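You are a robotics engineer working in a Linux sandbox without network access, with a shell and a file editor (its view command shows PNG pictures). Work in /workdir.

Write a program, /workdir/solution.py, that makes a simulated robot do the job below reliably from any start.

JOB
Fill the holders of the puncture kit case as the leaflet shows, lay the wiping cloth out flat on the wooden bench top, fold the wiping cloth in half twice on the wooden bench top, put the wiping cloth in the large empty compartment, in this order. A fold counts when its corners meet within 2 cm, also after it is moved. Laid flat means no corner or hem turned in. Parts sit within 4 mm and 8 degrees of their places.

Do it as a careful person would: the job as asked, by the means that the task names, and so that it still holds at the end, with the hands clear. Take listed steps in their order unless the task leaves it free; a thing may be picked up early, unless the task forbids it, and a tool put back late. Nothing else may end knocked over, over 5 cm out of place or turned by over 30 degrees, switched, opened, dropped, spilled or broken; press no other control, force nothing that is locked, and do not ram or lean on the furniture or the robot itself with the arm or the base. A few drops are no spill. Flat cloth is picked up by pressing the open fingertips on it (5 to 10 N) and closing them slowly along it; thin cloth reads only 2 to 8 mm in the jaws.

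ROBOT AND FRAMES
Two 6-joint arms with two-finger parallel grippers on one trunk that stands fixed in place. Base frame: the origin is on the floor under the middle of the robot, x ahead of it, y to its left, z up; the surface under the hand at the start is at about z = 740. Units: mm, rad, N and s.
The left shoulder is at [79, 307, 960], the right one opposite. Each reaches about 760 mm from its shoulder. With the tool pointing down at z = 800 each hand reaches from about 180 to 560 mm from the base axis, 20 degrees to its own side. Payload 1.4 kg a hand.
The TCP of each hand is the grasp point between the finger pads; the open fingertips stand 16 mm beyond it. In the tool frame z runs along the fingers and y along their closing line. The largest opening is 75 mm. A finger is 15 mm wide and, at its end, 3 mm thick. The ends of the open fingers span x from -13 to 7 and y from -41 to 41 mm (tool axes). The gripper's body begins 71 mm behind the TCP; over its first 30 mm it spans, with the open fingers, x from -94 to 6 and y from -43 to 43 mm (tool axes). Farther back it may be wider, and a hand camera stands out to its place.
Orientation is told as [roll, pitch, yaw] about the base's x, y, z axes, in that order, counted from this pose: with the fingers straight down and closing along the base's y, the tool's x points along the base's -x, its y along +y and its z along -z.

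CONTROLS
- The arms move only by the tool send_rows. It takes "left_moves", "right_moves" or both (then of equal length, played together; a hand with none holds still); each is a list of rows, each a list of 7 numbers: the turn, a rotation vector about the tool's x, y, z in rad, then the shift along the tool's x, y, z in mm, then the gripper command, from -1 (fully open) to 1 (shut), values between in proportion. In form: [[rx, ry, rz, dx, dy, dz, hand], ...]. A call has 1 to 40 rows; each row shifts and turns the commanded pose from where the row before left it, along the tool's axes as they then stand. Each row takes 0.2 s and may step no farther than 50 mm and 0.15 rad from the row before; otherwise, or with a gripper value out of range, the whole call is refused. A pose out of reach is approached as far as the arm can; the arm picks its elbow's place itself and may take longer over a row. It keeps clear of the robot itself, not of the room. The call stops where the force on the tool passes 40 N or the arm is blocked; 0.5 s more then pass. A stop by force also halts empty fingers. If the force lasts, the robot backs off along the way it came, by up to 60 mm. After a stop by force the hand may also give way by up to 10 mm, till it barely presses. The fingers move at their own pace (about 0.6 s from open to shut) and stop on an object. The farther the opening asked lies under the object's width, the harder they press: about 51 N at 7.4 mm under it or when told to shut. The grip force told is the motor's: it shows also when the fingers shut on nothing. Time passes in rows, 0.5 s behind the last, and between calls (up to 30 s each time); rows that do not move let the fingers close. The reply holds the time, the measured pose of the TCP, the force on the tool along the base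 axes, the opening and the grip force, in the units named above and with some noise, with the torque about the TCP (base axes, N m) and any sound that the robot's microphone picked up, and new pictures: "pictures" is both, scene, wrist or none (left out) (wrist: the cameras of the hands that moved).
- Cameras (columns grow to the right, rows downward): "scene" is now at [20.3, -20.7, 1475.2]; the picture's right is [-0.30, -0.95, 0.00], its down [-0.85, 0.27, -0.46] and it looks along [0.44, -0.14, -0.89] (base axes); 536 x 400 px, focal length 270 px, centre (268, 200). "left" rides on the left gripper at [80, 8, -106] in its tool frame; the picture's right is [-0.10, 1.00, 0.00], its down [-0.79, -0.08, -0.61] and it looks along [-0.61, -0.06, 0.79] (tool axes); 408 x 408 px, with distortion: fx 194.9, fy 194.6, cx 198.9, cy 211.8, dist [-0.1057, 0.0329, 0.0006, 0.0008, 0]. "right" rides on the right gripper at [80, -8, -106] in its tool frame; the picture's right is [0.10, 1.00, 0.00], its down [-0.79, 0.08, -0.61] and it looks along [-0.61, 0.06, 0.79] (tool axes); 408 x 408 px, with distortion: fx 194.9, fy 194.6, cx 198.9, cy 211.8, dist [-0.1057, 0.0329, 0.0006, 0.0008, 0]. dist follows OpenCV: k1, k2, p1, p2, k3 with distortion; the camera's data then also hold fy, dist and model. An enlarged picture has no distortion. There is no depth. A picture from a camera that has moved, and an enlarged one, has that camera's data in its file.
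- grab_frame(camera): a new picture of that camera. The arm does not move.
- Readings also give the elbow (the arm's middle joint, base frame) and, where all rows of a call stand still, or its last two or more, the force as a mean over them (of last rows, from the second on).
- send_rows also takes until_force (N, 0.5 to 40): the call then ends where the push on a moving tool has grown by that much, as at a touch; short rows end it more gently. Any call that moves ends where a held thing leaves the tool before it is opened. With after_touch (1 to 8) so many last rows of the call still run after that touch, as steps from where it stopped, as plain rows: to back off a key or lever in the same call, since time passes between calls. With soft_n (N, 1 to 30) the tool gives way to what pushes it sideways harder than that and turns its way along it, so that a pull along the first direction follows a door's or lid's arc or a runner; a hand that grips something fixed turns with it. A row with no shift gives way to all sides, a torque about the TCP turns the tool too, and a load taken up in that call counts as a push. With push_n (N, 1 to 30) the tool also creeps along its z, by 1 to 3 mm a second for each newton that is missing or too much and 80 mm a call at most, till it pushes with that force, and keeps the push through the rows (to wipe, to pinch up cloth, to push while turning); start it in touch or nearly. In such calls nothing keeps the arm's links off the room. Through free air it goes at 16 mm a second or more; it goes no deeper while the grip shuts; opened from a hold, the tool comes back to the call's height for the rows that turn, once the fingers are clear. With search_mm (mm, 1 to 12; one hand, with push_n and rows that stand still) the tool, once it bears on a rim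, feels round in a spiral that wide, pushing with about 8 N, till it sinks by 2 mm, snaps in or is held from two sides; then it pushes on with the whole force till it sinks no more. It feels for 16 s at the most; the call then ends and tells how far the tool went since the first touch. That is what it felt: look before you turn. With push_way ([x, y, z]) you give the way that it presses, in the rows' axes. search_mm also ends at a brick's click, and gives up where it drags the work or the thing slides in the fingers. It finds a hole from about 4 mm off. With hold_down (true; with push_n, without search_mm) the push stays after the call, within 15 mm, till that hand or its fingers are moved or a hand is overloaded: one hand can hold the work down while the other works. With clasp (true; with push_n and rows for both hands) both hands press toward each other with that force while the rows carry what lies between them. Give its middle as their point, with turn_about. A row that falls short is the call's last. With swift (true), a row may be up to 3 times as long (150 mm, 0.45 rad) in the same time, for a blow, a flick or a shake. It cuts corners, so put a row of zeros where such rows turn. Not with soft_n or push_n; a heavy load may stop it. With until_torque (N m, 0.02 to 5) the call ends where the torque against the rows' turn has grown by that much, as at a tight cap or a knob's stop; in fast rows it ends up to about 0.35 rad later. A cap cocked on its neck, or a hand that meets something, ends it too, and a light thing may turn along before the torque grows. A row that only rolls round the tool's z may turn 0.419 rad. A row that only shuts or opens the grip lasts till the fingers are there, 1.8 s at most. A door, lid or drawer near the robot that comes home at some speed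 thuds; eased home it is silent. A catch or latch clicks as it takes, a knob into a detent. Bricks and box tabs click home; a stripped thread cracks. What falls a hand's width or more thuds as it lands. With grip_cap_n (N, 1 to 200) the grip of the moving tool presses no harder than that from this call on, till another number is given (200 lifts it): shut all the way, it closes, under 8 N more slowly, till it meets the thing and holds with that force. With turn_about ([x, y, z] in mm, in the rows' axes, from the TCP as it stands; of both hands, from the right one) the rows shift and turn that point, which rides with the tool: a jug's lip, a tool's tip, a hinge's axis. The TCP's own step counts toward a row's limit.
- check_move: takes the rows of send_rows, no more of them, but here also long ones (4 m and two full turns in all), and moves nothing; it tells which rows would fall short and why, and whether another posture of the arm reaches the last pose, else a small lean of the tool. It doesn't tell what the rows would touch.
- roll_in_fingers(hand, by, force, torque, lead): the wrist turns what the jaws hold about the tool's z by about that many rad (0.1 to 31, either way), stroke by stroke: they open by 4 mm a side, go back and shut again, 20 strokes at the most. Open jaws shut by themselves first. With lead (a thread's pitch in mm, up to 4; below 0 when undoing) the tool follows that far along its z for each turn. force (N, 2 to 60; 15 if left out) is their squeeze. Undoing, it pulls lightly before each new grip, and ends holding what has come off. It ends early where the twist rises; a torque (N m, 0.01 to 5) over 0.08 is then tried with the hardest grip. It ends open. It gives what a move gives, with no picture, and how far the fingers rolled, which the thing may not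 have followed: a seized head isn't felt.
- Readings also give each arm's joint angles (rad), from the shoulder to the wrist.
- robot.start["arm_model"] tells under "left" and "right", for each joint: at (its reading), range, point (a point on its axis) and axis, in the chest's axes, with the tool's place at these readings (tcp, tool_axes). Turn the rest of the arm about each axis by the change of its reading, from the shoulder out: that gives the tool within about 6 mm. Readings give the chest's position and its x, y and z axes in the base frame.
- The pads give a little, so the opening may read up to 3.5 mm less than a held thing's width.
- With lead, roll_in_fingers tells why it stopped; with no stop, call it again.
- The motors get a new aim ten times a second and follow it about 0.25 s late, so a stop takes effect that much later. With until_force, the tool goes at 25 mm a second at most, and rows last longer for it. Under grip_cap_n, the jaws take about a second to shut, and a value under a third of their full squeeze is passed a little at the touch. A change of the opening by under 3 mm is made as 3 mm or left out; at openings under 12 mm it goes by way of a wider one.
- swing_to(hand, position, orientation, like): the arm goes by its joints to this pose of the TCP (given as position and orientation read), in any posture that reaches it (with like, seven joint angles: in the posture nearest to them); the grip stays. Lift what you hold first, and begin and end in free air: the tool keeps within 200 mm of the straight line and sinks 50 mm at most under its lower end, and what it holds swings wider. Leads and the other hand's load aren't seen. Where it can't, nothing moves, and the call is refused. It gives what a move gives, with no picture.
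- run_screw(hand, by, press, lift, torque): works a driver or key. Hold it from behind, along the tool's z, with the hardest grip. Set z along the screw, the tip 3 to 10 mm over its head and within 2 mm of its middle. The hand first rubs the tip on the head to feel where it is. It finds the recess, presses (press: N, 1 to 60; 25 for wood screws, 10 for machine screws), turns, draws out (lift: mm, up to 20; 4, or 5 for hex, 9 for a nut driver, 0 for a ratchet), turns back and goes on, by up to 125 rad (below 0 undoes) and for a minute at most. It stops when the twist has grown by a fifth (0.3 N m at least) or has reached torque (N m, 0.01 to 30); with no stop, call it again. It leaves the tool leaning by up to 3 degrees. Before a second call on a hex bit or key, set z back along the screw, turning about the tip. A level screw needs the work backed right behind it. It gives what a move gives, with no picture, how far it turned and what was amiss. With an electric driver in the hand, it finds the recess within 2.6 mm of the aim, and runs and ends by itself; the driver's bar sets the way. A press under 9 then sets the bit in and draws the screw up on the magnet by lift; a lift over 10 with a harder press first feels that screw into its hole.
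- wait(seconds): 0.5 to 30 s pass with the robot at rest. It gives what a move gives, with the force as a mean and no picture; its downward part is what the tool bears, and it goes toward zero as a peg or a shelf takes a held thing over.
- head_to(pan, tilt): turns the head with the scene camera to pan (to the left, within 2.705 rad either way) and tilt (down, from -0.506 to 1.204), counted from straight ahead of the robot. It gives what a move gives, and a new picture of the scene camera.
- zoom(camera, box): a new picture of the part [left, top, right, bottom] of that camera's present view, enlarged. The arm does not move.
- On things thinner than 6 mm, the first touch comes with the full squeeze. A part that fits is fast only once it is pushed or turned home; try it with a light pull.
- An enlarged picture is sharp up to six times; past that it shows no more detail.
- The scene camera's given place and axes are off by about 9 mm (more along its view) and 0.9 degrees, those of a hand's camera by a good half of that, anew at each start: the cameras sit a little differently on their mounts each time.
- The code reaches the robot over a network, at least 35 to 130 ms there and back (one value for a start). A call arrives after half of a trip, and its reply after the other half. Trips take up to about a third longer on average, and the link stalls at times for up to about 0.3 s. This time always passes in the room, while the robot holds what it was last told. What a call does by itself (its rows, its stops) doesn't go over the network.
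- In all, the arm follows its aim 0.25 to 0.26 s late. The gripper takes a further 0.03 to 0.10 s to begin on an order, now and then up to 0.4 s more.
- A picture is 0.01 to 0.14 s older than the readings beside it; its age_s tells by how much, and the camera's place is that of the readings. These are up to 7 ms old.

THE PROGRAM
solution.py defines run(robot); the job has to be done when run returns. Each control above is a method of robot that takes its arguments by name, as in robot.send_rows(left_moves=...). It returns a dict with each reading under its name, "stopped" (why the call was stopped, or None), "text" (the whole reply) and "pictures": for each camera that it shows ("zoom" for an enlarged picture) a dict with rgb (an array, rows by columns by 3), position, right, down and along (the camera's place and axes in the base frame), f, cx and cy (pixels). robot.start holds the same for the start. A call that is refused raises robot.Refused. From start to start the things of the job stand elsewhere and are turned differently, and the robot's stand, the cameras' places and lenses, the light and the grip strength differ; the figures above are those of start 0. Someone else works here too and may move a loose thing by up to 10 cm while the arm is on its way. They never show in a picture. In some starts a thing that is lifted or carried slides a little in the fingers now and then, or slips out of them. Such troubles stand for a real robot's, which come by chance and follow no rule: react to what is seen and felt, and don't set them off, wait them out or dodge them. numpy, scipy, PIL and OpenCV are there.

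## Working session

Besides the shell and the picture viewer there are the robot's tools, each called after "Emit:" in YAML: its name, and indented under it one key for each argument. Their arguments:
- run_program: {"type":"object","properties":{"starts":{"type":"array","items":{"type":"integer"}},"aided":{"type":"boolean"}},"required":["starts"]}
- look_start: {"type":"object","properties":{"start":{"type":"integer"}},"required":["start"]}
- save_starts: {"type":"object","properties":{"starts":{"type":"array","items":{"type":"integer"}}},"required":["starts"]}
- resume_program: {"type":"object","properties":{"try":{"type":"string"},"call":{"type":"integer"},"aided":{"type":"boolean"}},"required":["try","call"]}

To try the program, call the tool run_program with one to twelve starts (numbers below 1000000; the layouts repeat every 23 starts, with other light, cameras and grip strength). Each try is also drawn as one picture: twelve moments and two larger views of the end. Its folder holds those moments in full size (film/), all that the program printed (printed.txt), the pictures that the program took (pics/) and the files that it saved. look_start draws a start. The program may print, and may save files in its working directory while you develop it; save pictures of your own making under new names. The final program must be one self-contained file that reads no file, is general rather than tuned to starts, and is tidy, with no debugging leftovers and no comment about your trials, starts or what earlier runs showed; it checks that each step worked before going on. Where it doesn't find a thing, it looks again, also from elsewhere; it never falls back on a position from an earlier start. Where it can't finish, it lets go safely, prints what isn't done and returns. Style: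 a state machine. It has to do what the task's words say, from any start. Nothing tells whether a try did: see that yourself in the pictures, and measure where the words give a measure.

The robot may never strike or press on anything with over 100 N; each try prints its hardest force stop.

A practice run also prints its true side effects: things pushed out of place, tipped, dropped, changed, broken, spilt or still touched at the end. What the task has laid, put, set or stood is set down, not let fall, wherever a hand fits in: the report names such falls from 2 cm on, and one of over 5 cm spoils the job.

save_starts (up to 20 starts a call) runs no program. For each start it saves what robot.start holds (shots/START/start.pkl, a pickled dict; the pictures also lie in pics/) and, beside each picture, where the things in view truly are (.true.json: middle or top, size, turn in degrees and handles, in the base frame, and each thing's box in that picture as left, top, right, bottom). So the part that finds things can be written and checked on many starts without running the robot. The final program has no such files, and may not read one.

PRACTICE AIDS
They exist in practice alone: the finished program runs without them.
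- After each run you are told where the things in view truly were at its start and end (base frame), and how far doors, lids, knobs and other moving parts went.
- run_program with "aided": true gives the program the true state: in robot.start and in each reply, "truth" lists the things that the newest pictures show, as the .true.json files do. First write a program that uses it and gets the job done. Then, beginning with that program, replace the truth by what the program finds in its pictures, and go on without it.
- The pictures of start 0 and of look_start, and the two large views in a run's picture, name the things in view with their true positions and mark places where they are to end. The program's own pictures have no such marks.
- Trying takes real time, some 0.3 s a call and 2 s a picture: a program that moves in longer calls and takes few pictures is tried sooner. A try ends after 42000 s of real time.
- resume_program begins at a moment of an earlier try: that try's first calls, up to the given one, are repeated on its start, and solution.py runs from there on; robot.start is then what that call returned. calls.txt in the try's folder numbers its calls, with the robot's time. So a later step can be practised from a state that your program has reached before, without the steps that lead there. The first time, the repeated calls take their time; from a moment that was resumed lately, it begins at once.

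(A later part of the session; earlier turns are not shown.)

```bash
cd /workdir && cat src/30_case.py src/50_cloth.py; cat dev/j.sh
```

```text
# ----------------------------------------------------------------------------- the case
# Its frame lies on the bench under its middle, with x toward the large compartment.

CASE_HALF = np.array([195.0, 100.0])
CASE_FLOOR, CASE_HEIGHT = 4.0, 22.0
DIVIDER_X, SLOT_X, RING_X, COMPARTMENT_X = -2.0, -66.3, -158.1, 95.5
# y, half width, half length, wall height
SLOTS = [(69, 10.1, 53.0, 6.5), (23, 10.1, 53.0, 6.5), (-23, 11.4, 44.0, 9.7), (-69, 11.4, 44.0, 9.7)]
RINGS = [(61, 23.25), (-9, 16.5), (-68, 13.5)]  # y, inner radius
WALL, RING_HEIGHT, FINGER_GAP = 3.8, 6.6, 16.0


def case_shell():
    rings = []
    for inset, z in ((3, 3), (1.3, 5), (0, 10), (0, 20), (0.8, 21.6)):
        corner = circle(12 - inset, z) @ rot(EZ * 0.001).T
        rings.append(corner + np.sign(corner) * [*(CASE_HALF - 12), 0])
    return np.concatenate(rings)


def case_walls():
    """Points on the upright faces inside the case: x, y, normal x, normal y, height."""
    rows = []

    def face(start, end, normal, height, count):
        rows.extend([*p, *normal, height] for p in np.linspace(start, end, count))

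    for y, width, length, height in SLOTS:
        for end in (-1, 1):
            gap, inner, outer = (SLOT_X + end * d for d in (FINGER_GAP + 3, length, length + WALL))
            face((inner, y - 8), (inner, y + 8), (-end, 0), height, 6)
            face((outer, y - 11), (outer, y + 11), (end, 0), height, 8)
            for side in (-1, 1):
                near, far = y + side * width, y + side * (width + WALL)
                face((gap, near), (inner - 3 * end, near), (0, -side), height, 9)
                face((gap, far), (inner, far), (0, side), height, 10)
    for y, radius in RINGS:
        for out in circle(1, 0, 40)[:, :2]:
            rows.append([*((RING_X, y) + out * radius), *-out, RING_HEIGHT])
            rows.append([*((RING_X, y) + out * (radius + WALL)), *out, RING_HEIGHT])
    for end in (-1, 1):
        x = DIVIDER_X + end * WALL / 2
        face((x, -88), (x, 88), (end, 0), 17.1, 40)
    return np.array(rows, float)


CASE_SHELL, CASE_WALLS = case_shell(), case_walls()
CASE_RIM = np.linspace(rectangle(CASE_HALF - 3), np.roll(rectangle(CASE_HALF - 3), 1, 0), 90).reshape(-1, 3)
GAP_POSTS = [[SLOT_X + end * FINGER_GAP, y + side * (width + d), height] for y, width, _, height in SLOTS
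             for end, side, d in product((-1, 1), (-1, 1), (0, WALL))]
CASE_TOPS = np.r_[np.r_[CASE_WALLS[:, [0, 1, 4]], GAP_POSTS] + EZ * CASE_FLOOR, CASE_RIM + EZ * CASE_HEIGHT]


def shell_edges(view, T, reach):
    """The case's outline: blue inside, wood outside."""
    points, pixels, normals = outline(view, T, CASE_SHELL, 5.0)
    keep = view.shows(pixels) & view.faces(apply(T, points))
    points, pixels, normals = points[keep], pixels[keep], normals[keep]
    offsets = np.arange(-reach - 1, reach + 1.5)
    blue = np.clip(view.blueness, -0.12, 0.12)
    inside, outside = (profiles(blue, pixels, normals, offsets + d) for d in (-2, 2))
    found, height = peaks(np.minimum(inside, -outside) + 0.3 * (inside - outside), offsets)
    return Edges(view, points, normals, pixels + normals * found[:, None], (height > 0.05) * 0.2)


def wall_edges(view, T, reach):
    """The walls inside the case: dark bands between their lit tops and the floor."""
    foot = np.c_[CASE_WALLS[:, :2], np.full(len(CASE_WALLS), CASE_FLOOR)]
    top = foot + EZ * CASE_WALLS[:, 4:]
    facing = np.c_[CASE_WALLS[:, 2:4], np.zeros(len(top))]
    at_top, at_foot, along = (view.project(apply(T, p)) for p in (top, foot, top + np.cross(EZ, facing)))
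    normals = unit(along - at_top) @ [[0, -1], [1, 0]]
    width = ((at_foot - at_top) * normals).sum(1)
    normals, width = normals * np.sign(width)[:, None], np.abs(width)
    eye = apply(inverse(T), view.pose[:3, 3])
    keep = ((((eye - top) * facing).sum(1) > 0) & (width > 0.5) & view.faces(apply(T, top))
            & view.shows(at_top) & view.shows(at_foot))
    top, foot, normals, width = top[keep], foot[keep], normals[keep], width[keep, None]
    middle = (at_top + at_foot)[keep] / 2

    offsets = np.arange(-reach - 1, reach + 1.2, 0.5)
    half = np.maximum(width / 2, 1.3)
    above, upper, lower, below = (profiles(view.light, middle, normals, offsets + d)
                                  for d in (-half - 1, 1 - half, half - 1, half + 1))
    found, height = peaks(above - upper + np.clip(7.5 - width, 0.3, 1) * (below - lower), offsets)
    beside = found[:, None] + np.c_[-half - 2, half + 2]
    contrast = height / (profiles(view.light, middle, normals, beside).mean(1) + 0.02)
    contrast *= (profiles(view.blueness, middle, normals, beside) > 0.03).all(1)
    points = np.where(width > 6.5, top, (top + foot) / 2)
    seen = view.project(apply(T, points)) + normals * found[:, None]
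    return Edges(view, points, normals, seen, np.clip((contrast - 0.09) / 0.3, 0, 1))


def fit_case(view, guess, rough=()):
    """The case's pose in a view, its information, and the share of its walls that were found."""
    T, loose = guess, spread_info(0.1, 30)
    for reach in rough:
        T, _ = solve_pose(T, [shell_edges(view, T, reach)], guess, loose / 10, reach / 2)
    for reach in (6, 4, 3, 2, 2):
        edges = [wall_edges(view, T, reach), shell_edges(view, T, reach)]
        T, info = solve_pose(T, edges, guess, loose, reach / 3)
    good, sought = agreement(T, edges[:1], 1.0)
    return T, info, good / max(sought, 80)


def fit_case_widely(view, guess, turn, enough=0.85):
    """As fit_case, when the camera may be turned by that much from where it is thought to be."""
    best = None
    for about in ((0, 0), (1, 0), (-1, 0), (0, 1), (0, -1), (1, 1), (1, -1), (-1, 1), (-1, -1)):
        start = stepped(view.pose, np.r_[about, 0, 0, 0, 0] * turn) @ inverse(view.pose) @ guess
        for rough in ((), (30, 30, 20, 20, 12, 8, 6)):
            fit = fit_case(view, start, rough)
            if best is None or fit[2] > best[2]:
                best = fit
            if best[2] > enough:
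                return fit_case(view, best[0])
    return fit_case(view, best[0])


def spot_case(view):
    """The rough pose of a blue rectangle of the case's size, either way round, or None."""
    pitch = 5.0
    grid = level_grid((500, -100), 750, pitch, BENCH_Z + 15)
    pixels = view.project(grid)
    blue = np.clip((sample(view.blueness, pixels) - 0.05) / 0.1, -1, 1) * view.shows(pixels)
    blue[grid[..., 0] < 60] = 0
    patch = level_grid((0, 0), 250, pitch, 0)
    best, found = 0.45, None
    for yaw in np.radians(np.arange(-90, 90, 2)):
        beyond = (np.abs(patch @ rot(EZ * yaw))[..., :2] - CASE_HALF).max(-1)
        kernel = (2.0 * (beyond < 0) - (beyond < 25)).astype(np.float32)
        score = cv2.filter2D(blue.astype(np.float32), -1, kernel, borderType=cv2.BORDER_CONSTANT)
        if score.max() > best * np.abs(kernel).sum():
            best = score.max() / np.abs(kernel).sum()
            found = pose(rot(EZ * yaw), [*grid.reshape(-1, 3)[score.argmax(), :2], BENCH_Z])
    return found



# ----------------------------------------------------------------------------- the cloth

CLOTH_SIDE = 276.0


def cloth_mask(rgb, seen, pitch, least=0.19):
    """The red cloth with its white stripes and its sheen, in a top view."""
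    redness, warmth = hues(rgb)
    red = morph((redness > least + 0.8 * np.maximum(warmth, 0.1)) & seen, cv2.MORPH_OPEN, 1)
    if not red.any():
        return red
    red &= rgb[..., 0] > 0.3 * np.median(rgb[red, 0])
    sheen = (redness > 0.08 + 1.1 * np.abs(warmth)) & (rgb[..., 0] > 0.8 * np.median(rgb[red, 0]))
    red |= sheen & seen & morph(red, cv2.MORPH_DILATE, 16 / pitch)
    return ndimage.binary_fill_holes(morph(red, cv2.MORPH_CLOSE, 9 / pitch))


def spot_cloth(view):
    """The points of the bench that the cloth covers in a wide view, or None."""
    pitch = 4.0
    grid = level_grid((500, -100), 720, pitch, BENCH_Z)
    pixels = view.project(grid)
    seen = view.shows(pixels) & (np.abs(grid[..., 0] - 500) < 400)
    mask = morph(cloth_mask(sample(view.rgb, pixels), seen, pitch, 0.09), cv2.MORPH_CLOSE, 16 / pitch)
    mask = largest(morph(mask, cv2.MORPH_OPEN, 24 / pitch))
    return grid[mask] if mask.sum() * pitch ** 2 > 6000 else None


class Hem:
    """The stretch of the cloth's outline from one corner to another, anticlockwise."""

    def __init__(self, cloth, first, last):
        count = len(cloth.outline)
        self.points = cloth.outline[(first + np.arange((last - first) % count + 1)) % count]
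        self.ends = self.points[[0, -1]]
        self.middle = self.ends.mean(0)
        self.length = np.linalg.norm(self.ends[1] - self.ends[0])
        self.along = unit(self.ends[1] - self.ends[0])
        self.outward = np.cross(self.along, EZ)
        self.sag = np.abs((self.points - self.middle) @ self.outward).max()
        self.turns = cloth.turns[[first, last]]

    @property
    def flaws(self):
        """About zero for a whole, straight hem between sharp corners."""
        return (abs(self.length - CLOTH_SIDE + 4) / 30 + self.sag / 20
                + np.maximum(1.35 - self.turns, 0).sum() * 1.5)

    @property
    def line(self):
        """The straight line through its middle stretch, as (a, b, c) with a x + b y + c = 0."""
        parts = np.array_split(self.points, 8)
        first, last = (at_height(np.concatenate(part).mean(0), 1) for part in (parts[1:4], parts[4:7]))
        return np.cross(first, last)

    def end_for(self, hand):
        return self.ends[(self.ends[:, 1] * SIDE[hand]).argmax()]


class ClothMap:
    """The cloth as seen from above, on a grid of millimetres."""

    def __init__(self, view, centre, half=300, z=BENCH_Z + 2):
        self.view = view
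        self.grid = level_grid(np.round(centre[:2]), half, 1.0, z)
        pixels = view.project(self.grid)
        self.seen = view.shows(pixels)
        self.rgb = sample(view.smooth, pixels)
        self.red = cloth_mask(self.rgb, self.seen, 1.0)
        self.mask = largest(self.red)
        self.points = self.grid[self.mask]
        self.area = len(self.points)

    @cached_property
    def outline(self):
        """Points a millimetre apart, anticlockwise."""
        cells = cv2.findContours(self.mask.astype(np.uint8), cv2.RETR_EXTERNAL, cv2.CHAIN_APPROX_NONE)[0][0][:, 0]
        ring = ndimage.gaussian_filter1d(self.grid[cells[:, 1], cells[:, 0]], 1.5, axis=0, mode="wrap")
        run = np.r_[0, np.cumsum(np.linalg.norm(np.diff(ring, axis=0), axis=1))]
        return np.stack([np.interp(np.arange(run[-1]), run, ring[:, k]) for k in range(3)], 1)

    @cached_property
    def turns(self):
        ahead = np.roll(self.outline, -22, axis=0) - self.outline
        return wrap(heading(ahead.T) - heading(np.roll(ahead, 22, axis=0).T))

    @cached_property
    def corners(self):
        """Places along the outline where it turns sharply."""
        highest = ndimage.maximum_filter1d(self.turns, 51, mode="wrap")
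        return np.nonzero((self.turns == highest) & (self.turns > 0.5))[0]

    @cached_property
    def depth(self):
        """How far each cell lies inside the outline; negative outside."""
        return ndimage.distance_transform_edt(self.mask) - ndimage.distance_transform_edt(~self.mask)

    def depth_at(self, points):
        return sample(self.depth.astype(np.float32), (points - self.grid[0, 0])[..., 1::-1])

    def hold_near(self, point, outward, depth, around=16):
        """The nearest place for a fingertip that has so much cloth ahead of it and some on all sides."""
        near = self.points[np.linalg.norm(self.points - point, axis=1) < depth + 50]
        lack = np.maximum(around - self.depth_at(near), 0) + np.maximum(-self.depth_at(near + outward * depth), 0)
        return near[(np.linalg.norm(near - point, axis=1) + 5 * lack).argmin()]

    def reach_from(self, point, direction):
        """How far the cloth extends from a point in a direction; None if it is not on that line."""
        offsets = self.points - point
        on_line = offsets[np.abs(offsets @ np.cross(EZ, direction)) < 20] @ direction
        return np.sort(on_line)[-16] + 1 if len(on_line) > 16 else None

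    def hems(self):
        return [Hem(self, first, last) for first in self.corners for last in self.corners if first != last]

    @cached_property
    def sides(self):
        """The four sides of a roughly rectangular outline."""
        yaw = np.radians(cv2.minAreaRect(self.outline[:, :2].astype(np.float32))[2])
        tips = [(self.outline @ (rot(EZ * (yaw + np.pi * (0.25 + k / 2))) @ EX)).argmax() for k in range(5)]
        return [Hem(self, first, last) for first, last in zip(tips, tips[1:])]

    def side_facing(self, direction):
        return max(self.sides, key=lambda side: side.outward @ direction)

    @property
    def unevenness(self):
        """Under one where the cloth lies flat with no corner or hem turned in."""
        return max((1 - self.area / CLOTH_SIDE ** 2) / 0.045,
                   *((CLOTH_SIDE - side.length) / 18 for side in self.sides),
                   *(side.sag / 9 for side in self.sides),
                   *((1.5 - side.turns[0]) / 0.42 for side in self.sides))

    @cached_property
    def box(self):
        """Where the lines of the sides meet: near right, far right, far left and near left."""
        first = self.sides.index(self.side_facing(-EX))
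        lines = [side.line for side in (self.sides * 3)[first:first + 5]]
        return np.array([at_height(point / point[2], self.grid[0, 0, 2]) for point in map(np.cross, lines, lines[1:])])

    def shift_in(self, view, point, radius):
        """How far a point appears shifted in another view, judged by the outline around it; None if that is not there."""
        local = ClothMap(view, point, radius + 15, self.grid[0, 0, 2])
        edge = (local.red ^ morph(local.red, cv2.MORPH_ERODE, 1)) & ndimage.binary_erosion(local.seen, iterations=6)
        edge = local.grid[edge & (np.linalg.norm(local.grid - point, axis=-1) < radius)]
        if len(edge) < 20:
            return None
        edge = edge[::len(edge) // 200 + 1]
        shifts = level_grid((0, 0), 20, 2.0, 0.0).reshape(-1, 3)
        misses = np.minimum(np.abs(self.depth_at(edge[None] - shifts[:, None]) - 1), 5.0).mean(1)
        fit = np.r_[shifts[(misses + 0.05 * np.linalg.norm(shifts, axis=1)).argmin(), :2], 0, 0]
        modes = np.array(np.broadcast_arrays(EX, EY, np.cross(EZ, edge - point), edge - point))
        prior = np.diag(np.array([5, 5, 0.02, 0.03]) ** -2.0) * len(edge) / 4
        for _ in range(8):
            moved = edge - np.tensordot(fit, modes, 1)
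            errors = self.depth_at(moved) - 1
            inward = sum(np.outer(self.depth_at(moved + 6 * e) - self.depth_at(moved - 6 * e), e) / 12 for e in (EX, EY))
            slopes, weights = (modes * inward).sum(-1), 1 / (1 + (errors / 2) ** 2)
            fit += np.linalg.solve(slopes * weights @ slopes.T + prior, slopes * weights @ errors - prior @ fit)
        trace("shift_in", fit * [1, 1, 57, 100], np.median(np.abs(errors)))
        return at_height(fit, 0) if np.median(np.abs(errors)) < 2.5 + 250 / radius else None
#!/bin/bash
# j.sh "variant dict args" [job pkl [experiment.py]]  : debug build of the whole job
cd /workdir; echo "def VARIANT(r): return dict($1)" > tmp/v.py
[ -n "$2" ] && echo "_JOB='$(base64 -w0 $2)'" >> tmp/v.py
dev/build.sh tmp/v.py dev/e11.py $3
```

```bash
cd /workdir && cat src/70_rig.py; cat dev/build.sh dev/e11.py dev/c.sh; ls dev
```

```text
# ----------------------------------------------------------------------------- the robot

GIVE = 2.0  # mm that a hand yields to a newton


class Setback(Exception):
    """A step did not come out as it should."""


def other(hand):
    return "right" if hand == "left" else "left"


class Rig:
    """The robot's controls in terms of true poses."""

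    def __init__(self, robot):
        self.robot = robot
        self.last = robot.start
        self.aim = {hand: self.reading(hand) for hand in HANDS}
        self.astray = dict.fromkeys(HANDS, False)
        self.jaws = {hand: min(self.width(hand), 75.0) for hand in HANDS}
        self.whole = {camera: View(self._frame(camera)) for camera in ("scene", *HANDS)}
        self.calibration = Calibration({hand: inverse(self.reading(hand)) @ self.whole[hand].told for hand in HANDS})

    # Readings

    def reading(self, hand):
        turn = Rotation.from_euler("xyz", self.last[hand + "_orientation"]).as_matrix()
        return pose(turn @ DOWN, self.last[hand + "_position"])

    def at(self, hand):
        return self.calibration.tool(hand, self.reading(hand))

    def aimed(self, hand):
        return self.calibration.tool(hand, self.aim[hand])

    def width(self, hand):
        return self.last[hand + "_grip_width"]

    def force(self, hand):
        return np.array(self.last[hand + "_wrist_force"])

    def margin(self, hand, T, room=0.0):
        """The joints' margin at a pose, and so many mm farther from the shoulder."""
        reading = self.calibration.reading_for(hand, T)
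        beyond = shifted(reading, rot(EZ * bearing(hand, T[:3, 3])) @ EX * room)
        return min(reach_margin(hand, reading), reach_margin(hand, beyond))

    # Pictures

    def _frame(self, camera):
        return self.robot.grab_frame(camera=camera)["pictures"][camera]

    def _view(self, camera, picture):
        view = View(picture)
        view.pose = self.calibration.camera(camera, view.told)
        if camera == "scene":
            view.hide([DECK] + [solid for hand in HANDS for solid in self._arm_solids(hand)])
        else:
            tool = view.pose @ inverse(self.calibration.mount(camera))
            view.hide([apply(tool, s) for s in finger_solids(self.width(camera)) + [PALM]],
                      int(1 + 1.5 * view.scale_at(tool[:3, 3])))
        return view

    def _arm_solids(self, hand):
        frames = link_frames(hand, joints(hand, self.reading(hand)))
        ball = 55 * np.r_[circle(1, 0, 8), circle(0.7, 0.7, 8), circle(0.7, -0.7, 8)]
        tool = self.at(hand)
        spine = [f[:3, 3] for f in frames[1:5]] + [apply(tool, [-44, 0, -110])]
        camera = apply(tool, self.calibration.mount(hand)[:3, 3])
        return ([np.r_[ball + a, ball + b] for a, b in zip(spine, spine[1:])]
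                + [apply(tool, s) for s in finger_solids(self.width(hand)) + [PALM]]
                + [np.r_[ball * 0.35 + camera, ball * 0.35 + spine[-1]]])

    def look(self, camera):
        self.whole[camera] = self._view(camera, self._frame(camera))
        return self.whole[camera]

    def turn_head(self, pan, tilt):
        self.robot.head_to(pan=float(pan), tilt=float(tilt))
        return self.look("scene")

    def zoom(self, camera, box):
        picture = self.robot.zoom(camera=camera, box=[int(round(b)) for b in box])["pictures"]["zoom"]
        return self._view(camera, picture)

    def zoom_on(self, points, margin, camera="scene"):
        """An enlarged picture of some points and so many mm around them."""
        view = copy(self.whole[camera])
        told = view.told if camera == "scene" else self.reading(camera) @ self.calibration.mounts[camera]
        view.pose = self.calibration.camera(camera, told)
        ring = circle(margin, 0, 8) @ view.pose[:3, :3].T
        pixels = view.project(np.reshape(points, (-1, 1, 3)) + ring).reshape(-1, 2)
        low = np.clip(pixels.min(0), 0, view.size - 30)
        return self.zoom(camera, np.r_[low, np.clip(pixels.max(0), low + 30, view.size)])

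    # Moves

    def _rows(self, hand, start, end, count):
        turn = rotvec(start[:3, :3].T @ end[:3, :3]) / count
        shift = start[:3, :3].T @ (end[:3, 3] - start[:3, 3]) / count
        return [[*turn, *(rot(-turn * k) @ shift), 1 - self.jaws[hand] / 37.5] for k in range(count)]

    def send(self, rows, loaded=False, **options):
        """Play rows for one or both hands; gives why they were stopped, or None.

        The commanded poses are kept track of, and set right by the readings unless a load
        holds the hands off them.
        """
        for first in range(0, max(map(len, rows.values())), 40):
            batch = {hand: [[float(x) for x in row] for row in own[first:first + 40]]
                     for hand, own in rows.items()}
            self.last = self.robot.send_rows(**{h + "_moves": r for h, r in batch.items()}, **options)
            stopped = self.last["stopped"] or next(
                (f"{key}: {why}" for key, why in self.last.items() if "out of reach" in key), None)
            for hand, own in batch.items():
                for row in own:
                    self.aim[hand] = stepped(self.aim[hand], row[:6])
                lag = step_between(self.aim[hand], self.reading(hand))
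                trace("lag", hand, lag * [57, 57, 57, 1, 1, 1], self.force(hand), list(options), stopped, level=2)
                self.astray[hand] = np.linalg.norm(lag[3:]) > 7 or np.linalg.norm(lag[:3]) > 0.04
                if stopped or "push_n" in options:
                    self.aim[hand] = self.reading(hand)
                    if not stopped:
                        way = np.array(options["push_way"]) * GIVE * options["push_n"]
                        self.aim[hand] = stepped(self.aim[hand], np.r_[0, 0, 0, way])
                elif not loaded:
                    self.aim[hand] = stepped(self.aim[hand], lag * (1.0 if self.astray[hand] else 0.25))
            if stopped:
                break
        return stopped

    def move(self, paths, speed=150.0, rest=0, **options):
        """Take hands through equally long lists of poses, at so many mm a second."""
        aims = {hand: [self.aim[hand]] + [self.calibration.reading_for(hand, T) for T in path]
                for hand, path in paths.items()}
        rows = {hand: [] for hand in paths}
        for k in range(len(next(iter(paths.values())))):
            steps = np.array([step_between(a[k], a[k + 1]) for a in aims.values()])
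            count = int(np.ceil(max(np.linalg.norm(steps[:, 3:], axis=1).max() / (0.2 * speed),
                                    np.linalg.norm(steps[:, :3], axis=1).max() / 0.145, 1)))
            for hand, a in aims.items():
                rows[hand] += self._rows(hand, a[k], a[k + 1], count)
        for hand in rows:
            rows[hand] += self.still(hand, rest)
        return self.send(rows, **options)

    def go(self, paths, speed=150.0, rest=0, loaded=False):
        """As move, for a way that has to be free."""
        stopped = self.move(paths, speed, rest, loaded=loaded)
        if not stopped and not loaded and any(self.astray[hand] for hand in paths):
            stopped = self.move({hand: path[-1:] for hand, path in paths.items()}, speed, rest)
        if stopped:
            raise Setback(f"a move was stopped: {stopped}")

    def ease(self, hand, target, tolerance, step=50.0):
        """Work the soft arm onto a nearby pose, correcting its aim by the readings.

        It sinks by a step at most at a time, and only while it is about over the pose.
        """
        for _ in range(16):
            over = self.above(hand, target, max(self.at(hand)[2, 3] - target[2, 3], 0))
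            goal = self.calibration.reading_for(hand, shifted(target, EX * (over - target)[0, 3]))
            now = self.reading(hand)
            turn, way = step_between(now, goal)[:3], goal[:3, 3] - now[:3, 3]
            aside = np.linalg.norm(np.r_[way[:2], turn * [25, 25, 50]])
            trace("ease", way, aside, level=2)
            if aside < tolerance and abs(way[2]) < 0.8 + tolerance:
                return
            way[2] = max(way[2], -step * min(tolerance / aside, 1) ** 2)
            count = int(np.linalg.norm(np.r_[way / 10, turn / 0.1])) + 1
            aim = shifted(stepped(self.aim[hand], np.r_[turn, 0, 0, 0]), way)
            stopped = self.send({hand: self._rows(hand, self.aim[hand], aim, count) + self.still(hand, 1)}, loaded=True)
            if stopped or np.linalg.norm(self.aim[hand][:3, 3] - self.reading(hand)[:3, 3]) > 10:
                return

    def still(self, hand, count):
        return [[0.0] * 6 + [1 - self.jaws[hand] / 37.5]] * count

    def set_jaws(self, hand, opening, rows=1, **options):
        """Bring the fingers to an opening, evenly over so many rows."""
        widths = np.linspace(min(self.width(hand), 75.0), opening, rows + 1)[1:]
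        self.jaws[hand] = opening
        return self.send({hand: [[0.0] * 6 + [min(1 - w / 37.5, 1.0)] for w in widths]}, **options)

    def work_jaws(self, opening, targets, **options):
        """Open or shut the fingers slowly while the hands go to poses."""
        for _ in range(4):
            starts = {hand: min(self.width(hand), 75.0) for hand in targets}
            count = max(3, *(int(abs(opening - start) / 4.5) for start in starts.values()))
            rows = {}
            for hand, target in targets.items():
                self.jaws[hand] = opening
                steps = self._rows(hand, self.aim[hand], self.calibration.reading_for(hand, target), count)
                widths = np.linspace(starts[hand], opening, count + 1)[1:]
                rows[hand] = [step[:6] + [1 - width / 37.5] for step, width in zip(steps, widths)]
            if not self.send(rows, loaded=True, **options):
                break

    def route(self, hand, target, height, start=None):
        """Poses that lead up to a height, across it by the joints, and down to a target."""
        start = self.at(hand) if start is None else start
        ends = [self.raised(hand, T, height) for T in (start, target)]
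        first, last = (joints(hand, self.leaned(hand, self.off_deck(hand, T), 0.05)) for T in ends)
        path = [start, self.off_deck(hand, start, self.width(hand), 10.0), ends[0]]
        for q in np.linspace(first, last, int(np.abs(last - first).max() / 0.5) + 2):
            T = link_frames(hand, q)[-1]
            T[2, 3] = max(T[2, 3], min(ends[0][2, 3], ends[1][2, 3]))
            path.append(self.leaned(hand, self.off_deck(hand, T), 0.03))
        path += [ends[1], target]
        return [T for before, T in zip(path, path[1:-1])
                if min(np.abs(T - before).max(), np.abs(T - target).max()) > 3] + [target]

    def off_deck(self, hand, T, opening=75.0, room=15.0):
        """T moved ahead until the hand keeps that far from the deck."""
        reading = self.calibration.reading_for(hand, T)
        ahead = next(x for x in range(0, 900, 3) if deck_margin(shifted(reading, EX * x), opening) >= room)
        return shifted(T, EX * ahead)

    def above(self, hand, T, rise):
        """The pose so many mm over T, or a little ahead of that where the deck is in the way."""
        return self.off_deck(hand, shifted(T, EZ * rise), max(self.jaws[hand], self.width(hand)), min(5 + rise / 2, 12))

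    def leaned(self, hand, T, margin=0.12):
        """T leaning outward as far as the arm's joints need for that margin."""
        across = rot(EZ * bearing(hand, T[:3, 3])) @ EY
        for lean in np.arange(0, 0.65, 0.1):
            leaning = pose(rot(-across * lean) @ T[:3, :3], T[:3, 3])
            if joint_margin(hand, self.calibration.reading_for(hand, leaning)) > margin:
                return leaning
        return T

    def raised(self, hand, T, height):
        """T lifted to a height, as the arm can take it there."""
        if T[2, 3] >= height:
            return T
        margin = min(0.12, joint_margin(hand, self.calibration.reading_for(hand, T)))
        leaning = self.leaned(hand, self.above(hand, T, height - T[2, 3]), margin)
        return self.above(hand, pose(leaning[:3, :3], T[:3, 3]), height - T[2, 3])

    def travel(self, hand, target, height=870.0, speed=200.0, rest=0):
        self.go({hand: self.route(hand, target, height)}, speed, rest)

    def park(self, *hands):
        for hand in hands:
            if np.linalg.norm(self.at(hand)[:3, 3] - PARKED[hand][:3, 3]) > 50:
                self.travel(hand, PARKED[hand], 900.0, 240.0)

#!/bin/bash
# usage: build.sh [experiment.py]  (debug build)
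cd /workdir; cat src/*.py dev/debug.py $@ > solution.py; python3 -m py_compile solution.py
def run(robot):
    import io,base64
    V.update(VARIANT(robot));trace('V',V);robot=Spy(robot)
    try:
        if robot.start['clock']>1:
            u=_U(io.BytesIO(base64.b64decode(_JOB)));u.robot=robot;job,n,d=u.load();_DBG.update(d);assert abs(d['clock']-robot.start['clock'])<5,'stale';job.rig.last=robot.wait(seconds=0.5)
            if 'main' in globals(): main(job)
            else: job.run(getattr(job,V.get('state',n)))
        else:
            job=Job(robot)
            if V.get('nofill'): Filler.choose=lambda s:False
            job.run()
    except SystemExit: pass
    except Exception as e:
        import traceback;print('CRASH',repr(e),[(f.name,f.lineno) for f in traceback.extract_tb(e.__traceback__)])
    finally: print(' '*2500)
#!/bin/bash
cd /workdir; for d in "$@"; do echo "== $d"; grep "${G:-CLOTH\|SETBACK\|CRASH\|NOTE\|] V}" $d/printed.txt | sed 's/^\[\([0-9]*\) [0-9]*s\]/\1/; s/CLOTH //' | uniq -f1 | cut -c1-${W:-150}; done
armfit.py
armfit2.py
armfit3.py
arms.py
ba.py
base0.py
build.sh
c.sh
casefit.py
corners.py
debug.py
deck.py
e1.py
e10.py
e11.py
e2.py
e3.py
e4.py
e5.py
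e6.py
e7.py
e8.py
e9.py
embed.py
f.py
f.sh
fake.py
fing.py
fits.py
j.sh
jo.py
k0.py
l.sh
lib.py
m.sh
mont.py
montage.py
off.py
p.sh
p1.py
p2.py
p3.py
p4.py
p5.py
p6.py
p7.py
shape.py
sub.py
t.py
tops.py
x.py
y.py
```

```bash
cd /workdir && cat src/60_calib.py; grep -l "case was not found" runs/0[67]*/printed.txt
```

```text
# ----------------------------------------------------------------------------- calibration

def find_fingertips(views, mount, opening):
    """Both fingertips' pixels, from views in which only the background differs, or None."""
    view = copy(views[0])
    view.pose = mount
    blends = np.percentile([v.rgb.max(-1) for v in views], (62, 75, 87, 94, 100), axis=0).astype(np.float32)
    rows, columns = np.mgrid[20:-26:-0.25, -22:22:0.25]
    tips = []
    for tip in (FINGERTIP + EY * opening / 2) * [[1, -1, 1], [1, 1, 1]]:
        upward = unit(np.cross(EY, tip - mount[:3, 3]))
        pixels = view.project(tip + rows[..., None] * upward + columns[..., None] * EY)
        ends = [pixels[end] for end in (dark_peak(sample(blend, pixels)) for blend in blends) if end]
        if not ends:
            return None
        tips.append(np.median(ends, 0))
    return np.array(tips)


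def dark_peak(patch):
    """The row and column of the end of a dark spike that rises from a patch's lower edge, or None."""
    dark, bright = np.percentile(patch[-8:], 5), np.median(patch[:80])
    labels, count = ndimage.label(patch < 0.4 * dark + 0.6 * bright)
    if count == 0 or bright < dark + 30:
        return None
    spike = labels == np.bincount(labels[-8:].ravel(), minlength=2)[1:].argmax() + 1
    top = spike.any(1).argmax()
    band = np.nonzero(spike[top + 4:top + 8])[1]
    return (top, int(round(band.mean()))) if top > 0 and 4 <= len(band) / 4 <= 24 else None


class Calibration:
    """A Kalman filter over the errors of the arms and cameras, with the case as its landmark.

    Each arm has joint offsets (6), shifts of its base and wrist (3 + 3), the error of its
    camera's mount (6) and the sag of three joints.
    """
    SCENE, CASE = slice(0, 6), slice(6, 9)
    ARM = {"left": slice(9, 30), "right": slice(30, 51)}
    SAG = np.array([0.0017, 0.0012, 0.006])

    def __init__(self, mounts):
        arm = [0.012, 0.02, 0.02, 0.05, 0.04, 0.04, 18, 12, 10, 3, 3, 3,
               0.01, 0.01, 0.01, 5, 5, 5, 0.001, 0.002, 0.004]
        self.mounts = mounts
        self.state = np.zeros(51)
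        self.cov = np.diag(np.r_[[0.011] * 3, 6, 6, 12, 1, 500, 500, arm, arm] ** 2)

    def tool(self, hand, reading, state=None):
        """Where a hand truly is when it reads this pose."""
        errors = (self.state if state is None else state)[self.ARM[hand]]
        q = joints(hand, reading)
        wrist = 1.9 * np.cos(q[1:4].sum())
        elbow = wrist + 5.3 * np.cos(q[1] + q[2] - 0.24)
        load = np.array([elbow + 8.6 * np.sin(q[1]), elbow, wrist])
        links = LINKS.copy()
        links[[0, 4]] += errors[6:12].reshape(2, 3)
        bent = q + errors[:6] + np.r_[0, (self.SAG + errors[18:]) * (load - [7, 5, 0]), 0, 0]
        return link_frames(hand, bent, links)[-1] @ inverse(link_frames(hand, q)[-1]) @ reading

    def reading_for(self, hand, target):
        reading = target
        for _ in range(3):
            reading = reading @ inverse(self.tool(hand, reading)) @ target
        return reading

    def mount(self, hand, state=None):
        return stepped(self.mounts[hand], (self.state if state is None else state)[self.ARM[hand]][12:18])

    def camera(self, name, told, state=None):
        """Where a camera truly is when it is told to be there."""
        state = self.state if state is None else state
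        if name == "scene":
            return stepped(told, state[self.SCENE])
        return self.tool(name, told @ inverse(self.mounts[name]), state) @ self.mount(name, state)

    def case(self, state=None):
        yaw, x, y = (self.state if state is None else state)[self.CASE]
        return pose(rot(EZ * yaw), [x, y, BENCH_Z])

    def move_case(self, T):
        """Forget where the case was; it is now about there."""
        self.state[self.CASE] = heading(T[:3, 0]), T[0, 3], T[1, 3]
        self.cov[self.CASE, :] = self.cov[:, self.CASE] = 0
        self.cov[self.CASE, self.CASE] = np.diag([0.1, 30, 30]) ** 2

    def unsettle_case(self):
        """The case has been touched and may have moved a little."""
        self.cov[self.CASE, self.CASE] += np.diag([0.01, 1.5, 1.5]) ** 2

    def see_case(self, name, view, T, info):
        """Take in a fit of the case; False if it contradicts what is known."""
        seen = inverse(view.pose) @ T
        eye = inverse(seen)[:3, 3]
        swing = np.r_[np.eye(3), np.cross(eye, np.eye(3)).T]
        turn, shift = (0.0005, 0.3) if name == "scene" else (0.004, 0.8)
        noise = (2.0 * np.linalg.inv(info + spread_info(0.1, 30)) + turn ** 2 * swing @ swing.T
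                 + np.diag([0.001] * 3 + [shift] * 3) ** 2)
        own = self.SCENE if name == "scene" else self.ARM[name]
        return self._update(
            lambda x: step_between(seen, inverse(self.camera(name, view.told, x)) @ self.case(x)),
            noise, np.r_[own, self.CASE])

    def see_fingertips(self, hand, view, pixels, opening):
        tips = (FINGERTIP + EY * opening / 2) * [[1, -1, 1], [1, 1, 1]]
        view = copy(view)

        def residual(x):
            view.pose = self.mount(hand, x)
            return (view.project(tips) - pixels).ravel()

        return self._update(residual, 0.4 ** 2 * np.eye(4), np.r_[self.ARM[hand]][12:18])

    def _update(self, residual, noise, involved):
        state = self.state.copy()
        for _ in range(3):
            error = residual(state)
            slope = np.zeros((len(error), len(state)))
            for k in involved:
                slope[:, k] = (residual(state + 1e-4 * (np.arange(len(state)) == k)) - error) / 1e-4
            surprise = error + slope @ (self.state - state)
            weight = np.linalg.inv(slope @ self.cov @ slope.T + noise)
            gain = self.cov @ slope.T @ weight
            state = self.state - gain @ surprise
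        self.surprise = surprise @ weight @ surprise
        if self.surprise > 60:
            return False
        rest = np.eye(len(state)) - gain @ slope
        self.state, self.cov = state, rest @ self.cov @ rest.T + gain @ noise @ gain.T
        return True

runs/067_start0/printed.txt
runs/067_start11/printed.txt
runs/067_start3/printed.txt
runs/067_start5/printed.txt
runs/067_start7/printed.txt
```

```bash
cd /workdir && cat dev/debug.py; for d in runs/067_start{0,3,5,7,11}; do echo == $d; grep -n "STATE\|sight \|find_case\|SETBACK\|slid" $d/printed.txt | tail -22 | head -14 | cut -c1-170; done
```

```text
import pickle, time, json
np.set_printoptions(precision=2, suppress=True, linewidth=200, legacy='1.25')
_T0 = time.time()
_DBG = {'n': 0, 'clock': 0, 'truth': None, 'pics': 0}
def trace(*a, level=1):
    print(('  ~' if level == 2 else '') + '[%d %.0fs]' % (_DBG['n'], _DBG['clock']), *[round(float(x), 2) if isinstance(x, (float, np.floating)) else x for x in a])
def dump(name, obj):
    pickle.dump(obj, open('%04d_%s.pkl' % (_DBG['n'], name), 'wb'))
def snap(name, rgb):
    cv2.imwrite('%04d_%s.jpg' % (_DBG['n'], name), np.ascontiguousarray(np.clip(rgb, 0, 255).astype(np.uint8)[..., ::-1]))
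def thing(n):
    return [t for t in _DBG['truth'] or [] if t['name'] == n]
def true_cloth(tag=''):
    c = thing('wiping cloth')
    if c:
        trace('TRUE cloth', tag, np.array(c[0]['own_corners']).astype(int).tolist(), c[0]['lies_open'], c[0]['top_z'], {k: v for k, v in c[0].items() if k not in ('name', 'centre', 'corners', 'own_corners', 'lies_open', 'top_z')} or '')
        return np.array(c[0]['own_corners'])
class Spy:
    def __init__(s, robot):
        s._r = robot; s.start = robot.start; s.Refused = robot.Refused; _DBG['truth'] = robot.start.get('truth')
    def __getattr__(s, k):
        f = getattr(s._r, k)
        def g(**a):
            r = f(**a); _DBG['n'] += 1; _DBG['clock'] = r.get('clock', _DBG['clock'])
            if r.get('truth'):
                new = {t['name'] for t in r['truth']}
                _DBG['truth'] = r['truth'] + [t for t in _DBG['truth'] or [] if t['name'] not in new]
            odd = {q: str(v)[:200] for q, v in r.items() if not (q.startswith(('left_', 'right_', 'chest', 'head pan')) or 'joints allow' in q or 'so far' in q or q in ('text', 'clock', 'truth', 'pictures', 'arm_model') or v is None)}
            if odd and k not in ('check_move', 'zoom', 'grab_frame', 'head_to'): trace('NOTE', k, odd.get('stopped', odd))
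            return r
        return g
V={}
def _tc():
    c=thing('wiping cloth')
    return apply(_DBG.get('off',np.eye(4)),c[0]['own_corners']) if c else None
def true_near(p):
    k=_tc()
    return '' if k is None else (k-p)[np.linalg.norm(k-p,axis=1).argmin()].astype(int)
def trace_cloth(m):
    k=_tc();c=thing('wiping cloth')
    trace('CLOTH',m.area//1000,'u',round(m.unevenness,1),'' if k is None else '%.2f top %d '%(c[0]['lies_open'],c[0]['top_z']-740)+('|'.join('%d %d %d'%tuple(p) for p in k-[0,0,740]) if m.area>66000 else ''))
    if V.get('fold') and k is not None and m.area<60000: trace('CLOTH',gaps(k))
    snap('top',m.rgb[::-1,::-1][110:-110,110:-110])
    v=m.view;dump('v',(v.rgb.astype(np.uint8),v.pose,v.focal,v.centre,c,_DBG.get('off')))
def trace_map(m,p):
    im=m.rgb.copy();q=(p-m.grid[0,0]).astype(int);cv2.circle(im,(int(q[1]),int(q[0])),3,(0,255,0),1);snap('map',im[::-1,::-1])
def trace_hand(rig,h):
    if V.get('pics'): snap('hand',rig.zoom(h,[120,140,280,300]).rgb)
def trace_hang(rig):
    if _tc() is None: return
    rig.robot.grab_frame(camera='right')
    if V.get('pics'):
        for h in HANDS:
            if rig.jaws[h]==0: snap('hand',rig.zoom(h,[100,40,300,240]).rgb)
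    if V.get('fold'): trace('CLOTH hang',gaps(_tc()))
    trace('HELD',[(h,rig.width(h),true_near(apply(rig.at(h),TIPS)).tolist()) for h in HANDS if rig.jaws[h]==0])
def trace_fit(tag,v,kind,T):
    dump(tag,(v.rgb.astype(np.uint8),v.pose,v.focal,v.centre,v.clear>0,kind.name,T))
def trace_case(v,T):
    dump('case',(v.rgb.astype(np.uint8),v.pose,v.focal,v.centre,v.clear>0,T))
def true_part(kind,k):
    c=thing('puncture kit case')
    if not c: return ''
    C=pose(rot(EZ*np.radians(c[0]['yaw']+90)),[*c[0]['centre'][:2],740])
    return min([(np.round(apply(inverse(C),t['centre'])-kind.seats[k][:3,3],0).astype(int).tolist(),t['tilt'],int(t['yaw']-c[0]['yaw'])) for t in thing(kind.name)],key=lambda a:np.linalg.norm(a[0]),default='')
def trace_seat(f,tag,case,target):
    if not V.get('seat'): return
    rig,h=f.rig,f.grasp.hand;k,n=f.holder;T=rig.at(h)@f.grasp.hold;keep=f.part.pose;f.part.pose=T
    v=rig.zoom_on(apply(T,k.corners),45,h);C=f._see_case(v,case);f.part.pose=keep
    s=k.seats[n][:3,3];trace('PH',k.name[-3:],tag,'read',np.round(apply(inverse(case),T[:3,3])-s,1),'cam',np.round(apply(inverse(C),T[:3,3])-s,1),'true',true_part(k,n)[:2])
class _P(pickle.Pickler):
    def persistent_id(s,o):
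        if isinstance(o,Spy): return 'robot'
        if any(o is k for k in KINDS): return 'K%d'%[k is o for k in KINDS].index(True)
        if isinstance(o,type) and globals().get(o.__name__) is o and o.__name__ not in('Counter','cKDTree','Rotation'): return 'C'+o.__name__
        if isinstance(o,np.ndarray) and o.size>50000: return 'big'
class _U(pickle.Unpickler):
    def persistent_load(s,i): return s.robot if i=='robot' else None if i=='big' else KINDS[int(i[1:])] if i[0]=='K' else globals()[i[1:]]
def trace_state(job,state):
    n=state.__name__;V['fold']=n in('fold_once','fold_twice','stow','restore','check_fold','check_folds','verify','inspect')
    if n not in('pick','place'):
        trace('STATE',n)
        _P(open('%04d_j%s.pkl'%(_DBG['n'],n),'wb')).dump((job,n,{k:v for k,v in _DBG.items()}))
    if n=='make_room' and thing('puncture kit case'):
        t=thing('puncture kit case')[0];_DBG['off']=job.rig.calibration.case()@inverse(pose(rot(EZ*np.radians(t['yaw']+90)),[*t['centre'][:2],740]))
    if n==V.get('stop'): job.cloth.look();raise SystemExit
def trace_end(job):
    rig=job.rig;C=rig.calibration.case();c=apply(C,[95,0,0]);rig.turn_head(heading(c),1.0);m=ClothMap(rig.zoom_on(c,150),c,z=752);trace_cloth(m)
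    if thing('puncture kit case'):
        rig.look('scene');trace('END',[true_part(k,i) for k in KINDS for i in range(len(k.seats))])
def tc(rig,tag,cam='right'):
    if _tc() is None: return
    rig.robot.grab_frame(camera=cam);trace('CLOTH',tag,gaps(_tc()))
def gaps(k):
    D=np.linalg.norm(k[:,None]-k,axis=2)
    if D.max()<150: return 'gap %d '%D.max()+'|'.join('%d %d %d'%tuple(p) for p in np.round(k-[*k.mean(0)[:2],740]))
    o=np.argsort(k[:,1]);return 'pairs '+'|'.join('%d %d %d'%tuple(np.round(np.diff(p,axis=0)[0])) for p in (k[np.sort(o[:2])],k[np.sort(o[2:])]))
def trace_wide(rig,h):
    if V.get('pics'): snap('hand',rig.look(h).rgb)
== runs/067_start0
846:[409 604s] sight right 0.55 3.63 [ 0.68 -0.25  0.2   0.27  1.76 -0.47]
851:[412 613s] slid 0.0 [ 2.5  0.3 -0.2]
854:[415 618s] sight right 0.27 3.63 [  1.15   0.9    3.98  32.61 -25.27   0.73]
856:[419 622s] find_case [0.5844875346260388, 0.15512465373961218] 0.58
858:[421 626s] sight right 0.55 2.95 [-0.1  -0.28  0.19 -0.13 -1.18  1.43]
862:[424 632s] slid 2.9 [-3.   6.6 -0.2]
865:[427 636s] sight right 0.45 2.95 [-0.65  0.76  0.04  0.83 -2.4   1.68]
867:[434 645s] SETBACK the case was not found
868:[434 645s] STATE make_room
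869:[434 645s] STATE spread
887:[449 673s] STATE spread
929:[474 723s] STATE spread
943:[487 742s] STATE spread
959:[500 760s] STATE spread
== runs/067_start3
775:[369 517s] STATE make_room
777:[371 532s] sight right 0.62 12.77 [-0.89 -0.2   0.14 -2.79 -0.26 -2.79]
781:[374 542s] slid 2.6 [1.4 5.4 1.2]
784:[377 545s] sight right 0.39 12.77 [-0.91  0.54  0.05 -0.45  2.19 -2.57]
786:[381 548s] find_case [0.5977653631284916, 0.11388888888888889] 0.6
787:[381 548s] STATE spread
805:[396 575s] STATE spread
851:[424 638s] STATE spread
913:[457 705s] STATE spread
928:[470 725s] STATE spread
944:[483 742s] STATE spread
985:[507 792s] STATE spread
1000:[520 813s] STATE spread
1003:[524 817s] STATE fold_once
== runs/067_start5
713:[349 505s] STATE survey
715:[351 509s] sight scene 0.68 0.12 [-0.06  0.06 -0.02 -0.18 -0.01  0.24]
771:[371 546s] sight right 0.66 0.23 [-0.12 -0.17  0.02  0.2   0.04 -0.02]
812:[393 575s] STATE survey
814:[395 578s] sight scene 0.62 0.35 [-0.07  0.12 -0.02 -0.36  0.03  0.49]
847:[400 579s] STATE make_room
849:[402 593s] sight right 0.64 6.35 [-0.74 -0.13 -0.04 -1.42  0.06 -1.3 ]
853:[405 601s] slid 2.8 [-4.2  9.   0.9]
856:[408 605s] sight right 0.51 0.31 [-0.17  0.1  -0.01  0.15 -0.07  0.28]
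857:[408 605s] STATE spread
874:[423 633s] STATE spread
914:[446 676s] STATE spread
929:[459 695s] STATE spread
932:[463 699s] STATE fold_once
== runs/067_start7
803:[391 569s] STATE survey
805:[393 573s] sight scene 0.74 0.31 [ 0.03  0.11 -0.   -0.48  0.14  0.76]
838:[398 575s] STATE make_room
840:[400 590s] sight right 0.65 6.44 [-0.64 -0.39 -0.05 -0.79  0.16 -1.32]
844:[403 599s] slid 2.8 [-1.   5.6 -0.5]
847:[406 602s] sight right 0.58 1.97 [-1.03  0.2  -0.05  0.01 -0.46  0.12]
848:[406 602s] STATE spread
879:[429 645s] STATE spread
924:[455 692s] STATE spread
939:[468 711s] STATE spread
956:[482 729s] STATE spread
994:[505 776s] STATE spread
1009:[518 796s] STATE spread
1012:[522 801s] STATE fold_once
== runs/067_start11
729:[358 530s] sight scene 0.55 0.05 [-0.03  0.06 -0.   -0.19 -0.03  0.21]
762:[363 532s] STATE make_room
764:[365 546s] sight right 0.63 9.89 [-0.77 -0.26 -0.13 -2.19 -0.12 -2.33]
768:[368 555s] slid 2.9 [2.2 6.9 4.4]
771:[371 558s] sight right 0.43 9.89 [-1.02 -0.08 -0.3   0.21  4.98  2.6 ]
773:[375 562s] find_case [0.5738161559888579, 0.11878453038674033] 0.57
774:[375 562s] STATE spread
792:[390 592s] STATE spread
835:[415 644s] STATE spread
850:[428 664s] STATE spread
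870:[443 684s] STATE spread
927:[473 747s] STATE spread
944:[487 768s] STATE spread
947:[491 772s] STATE fold_once
```

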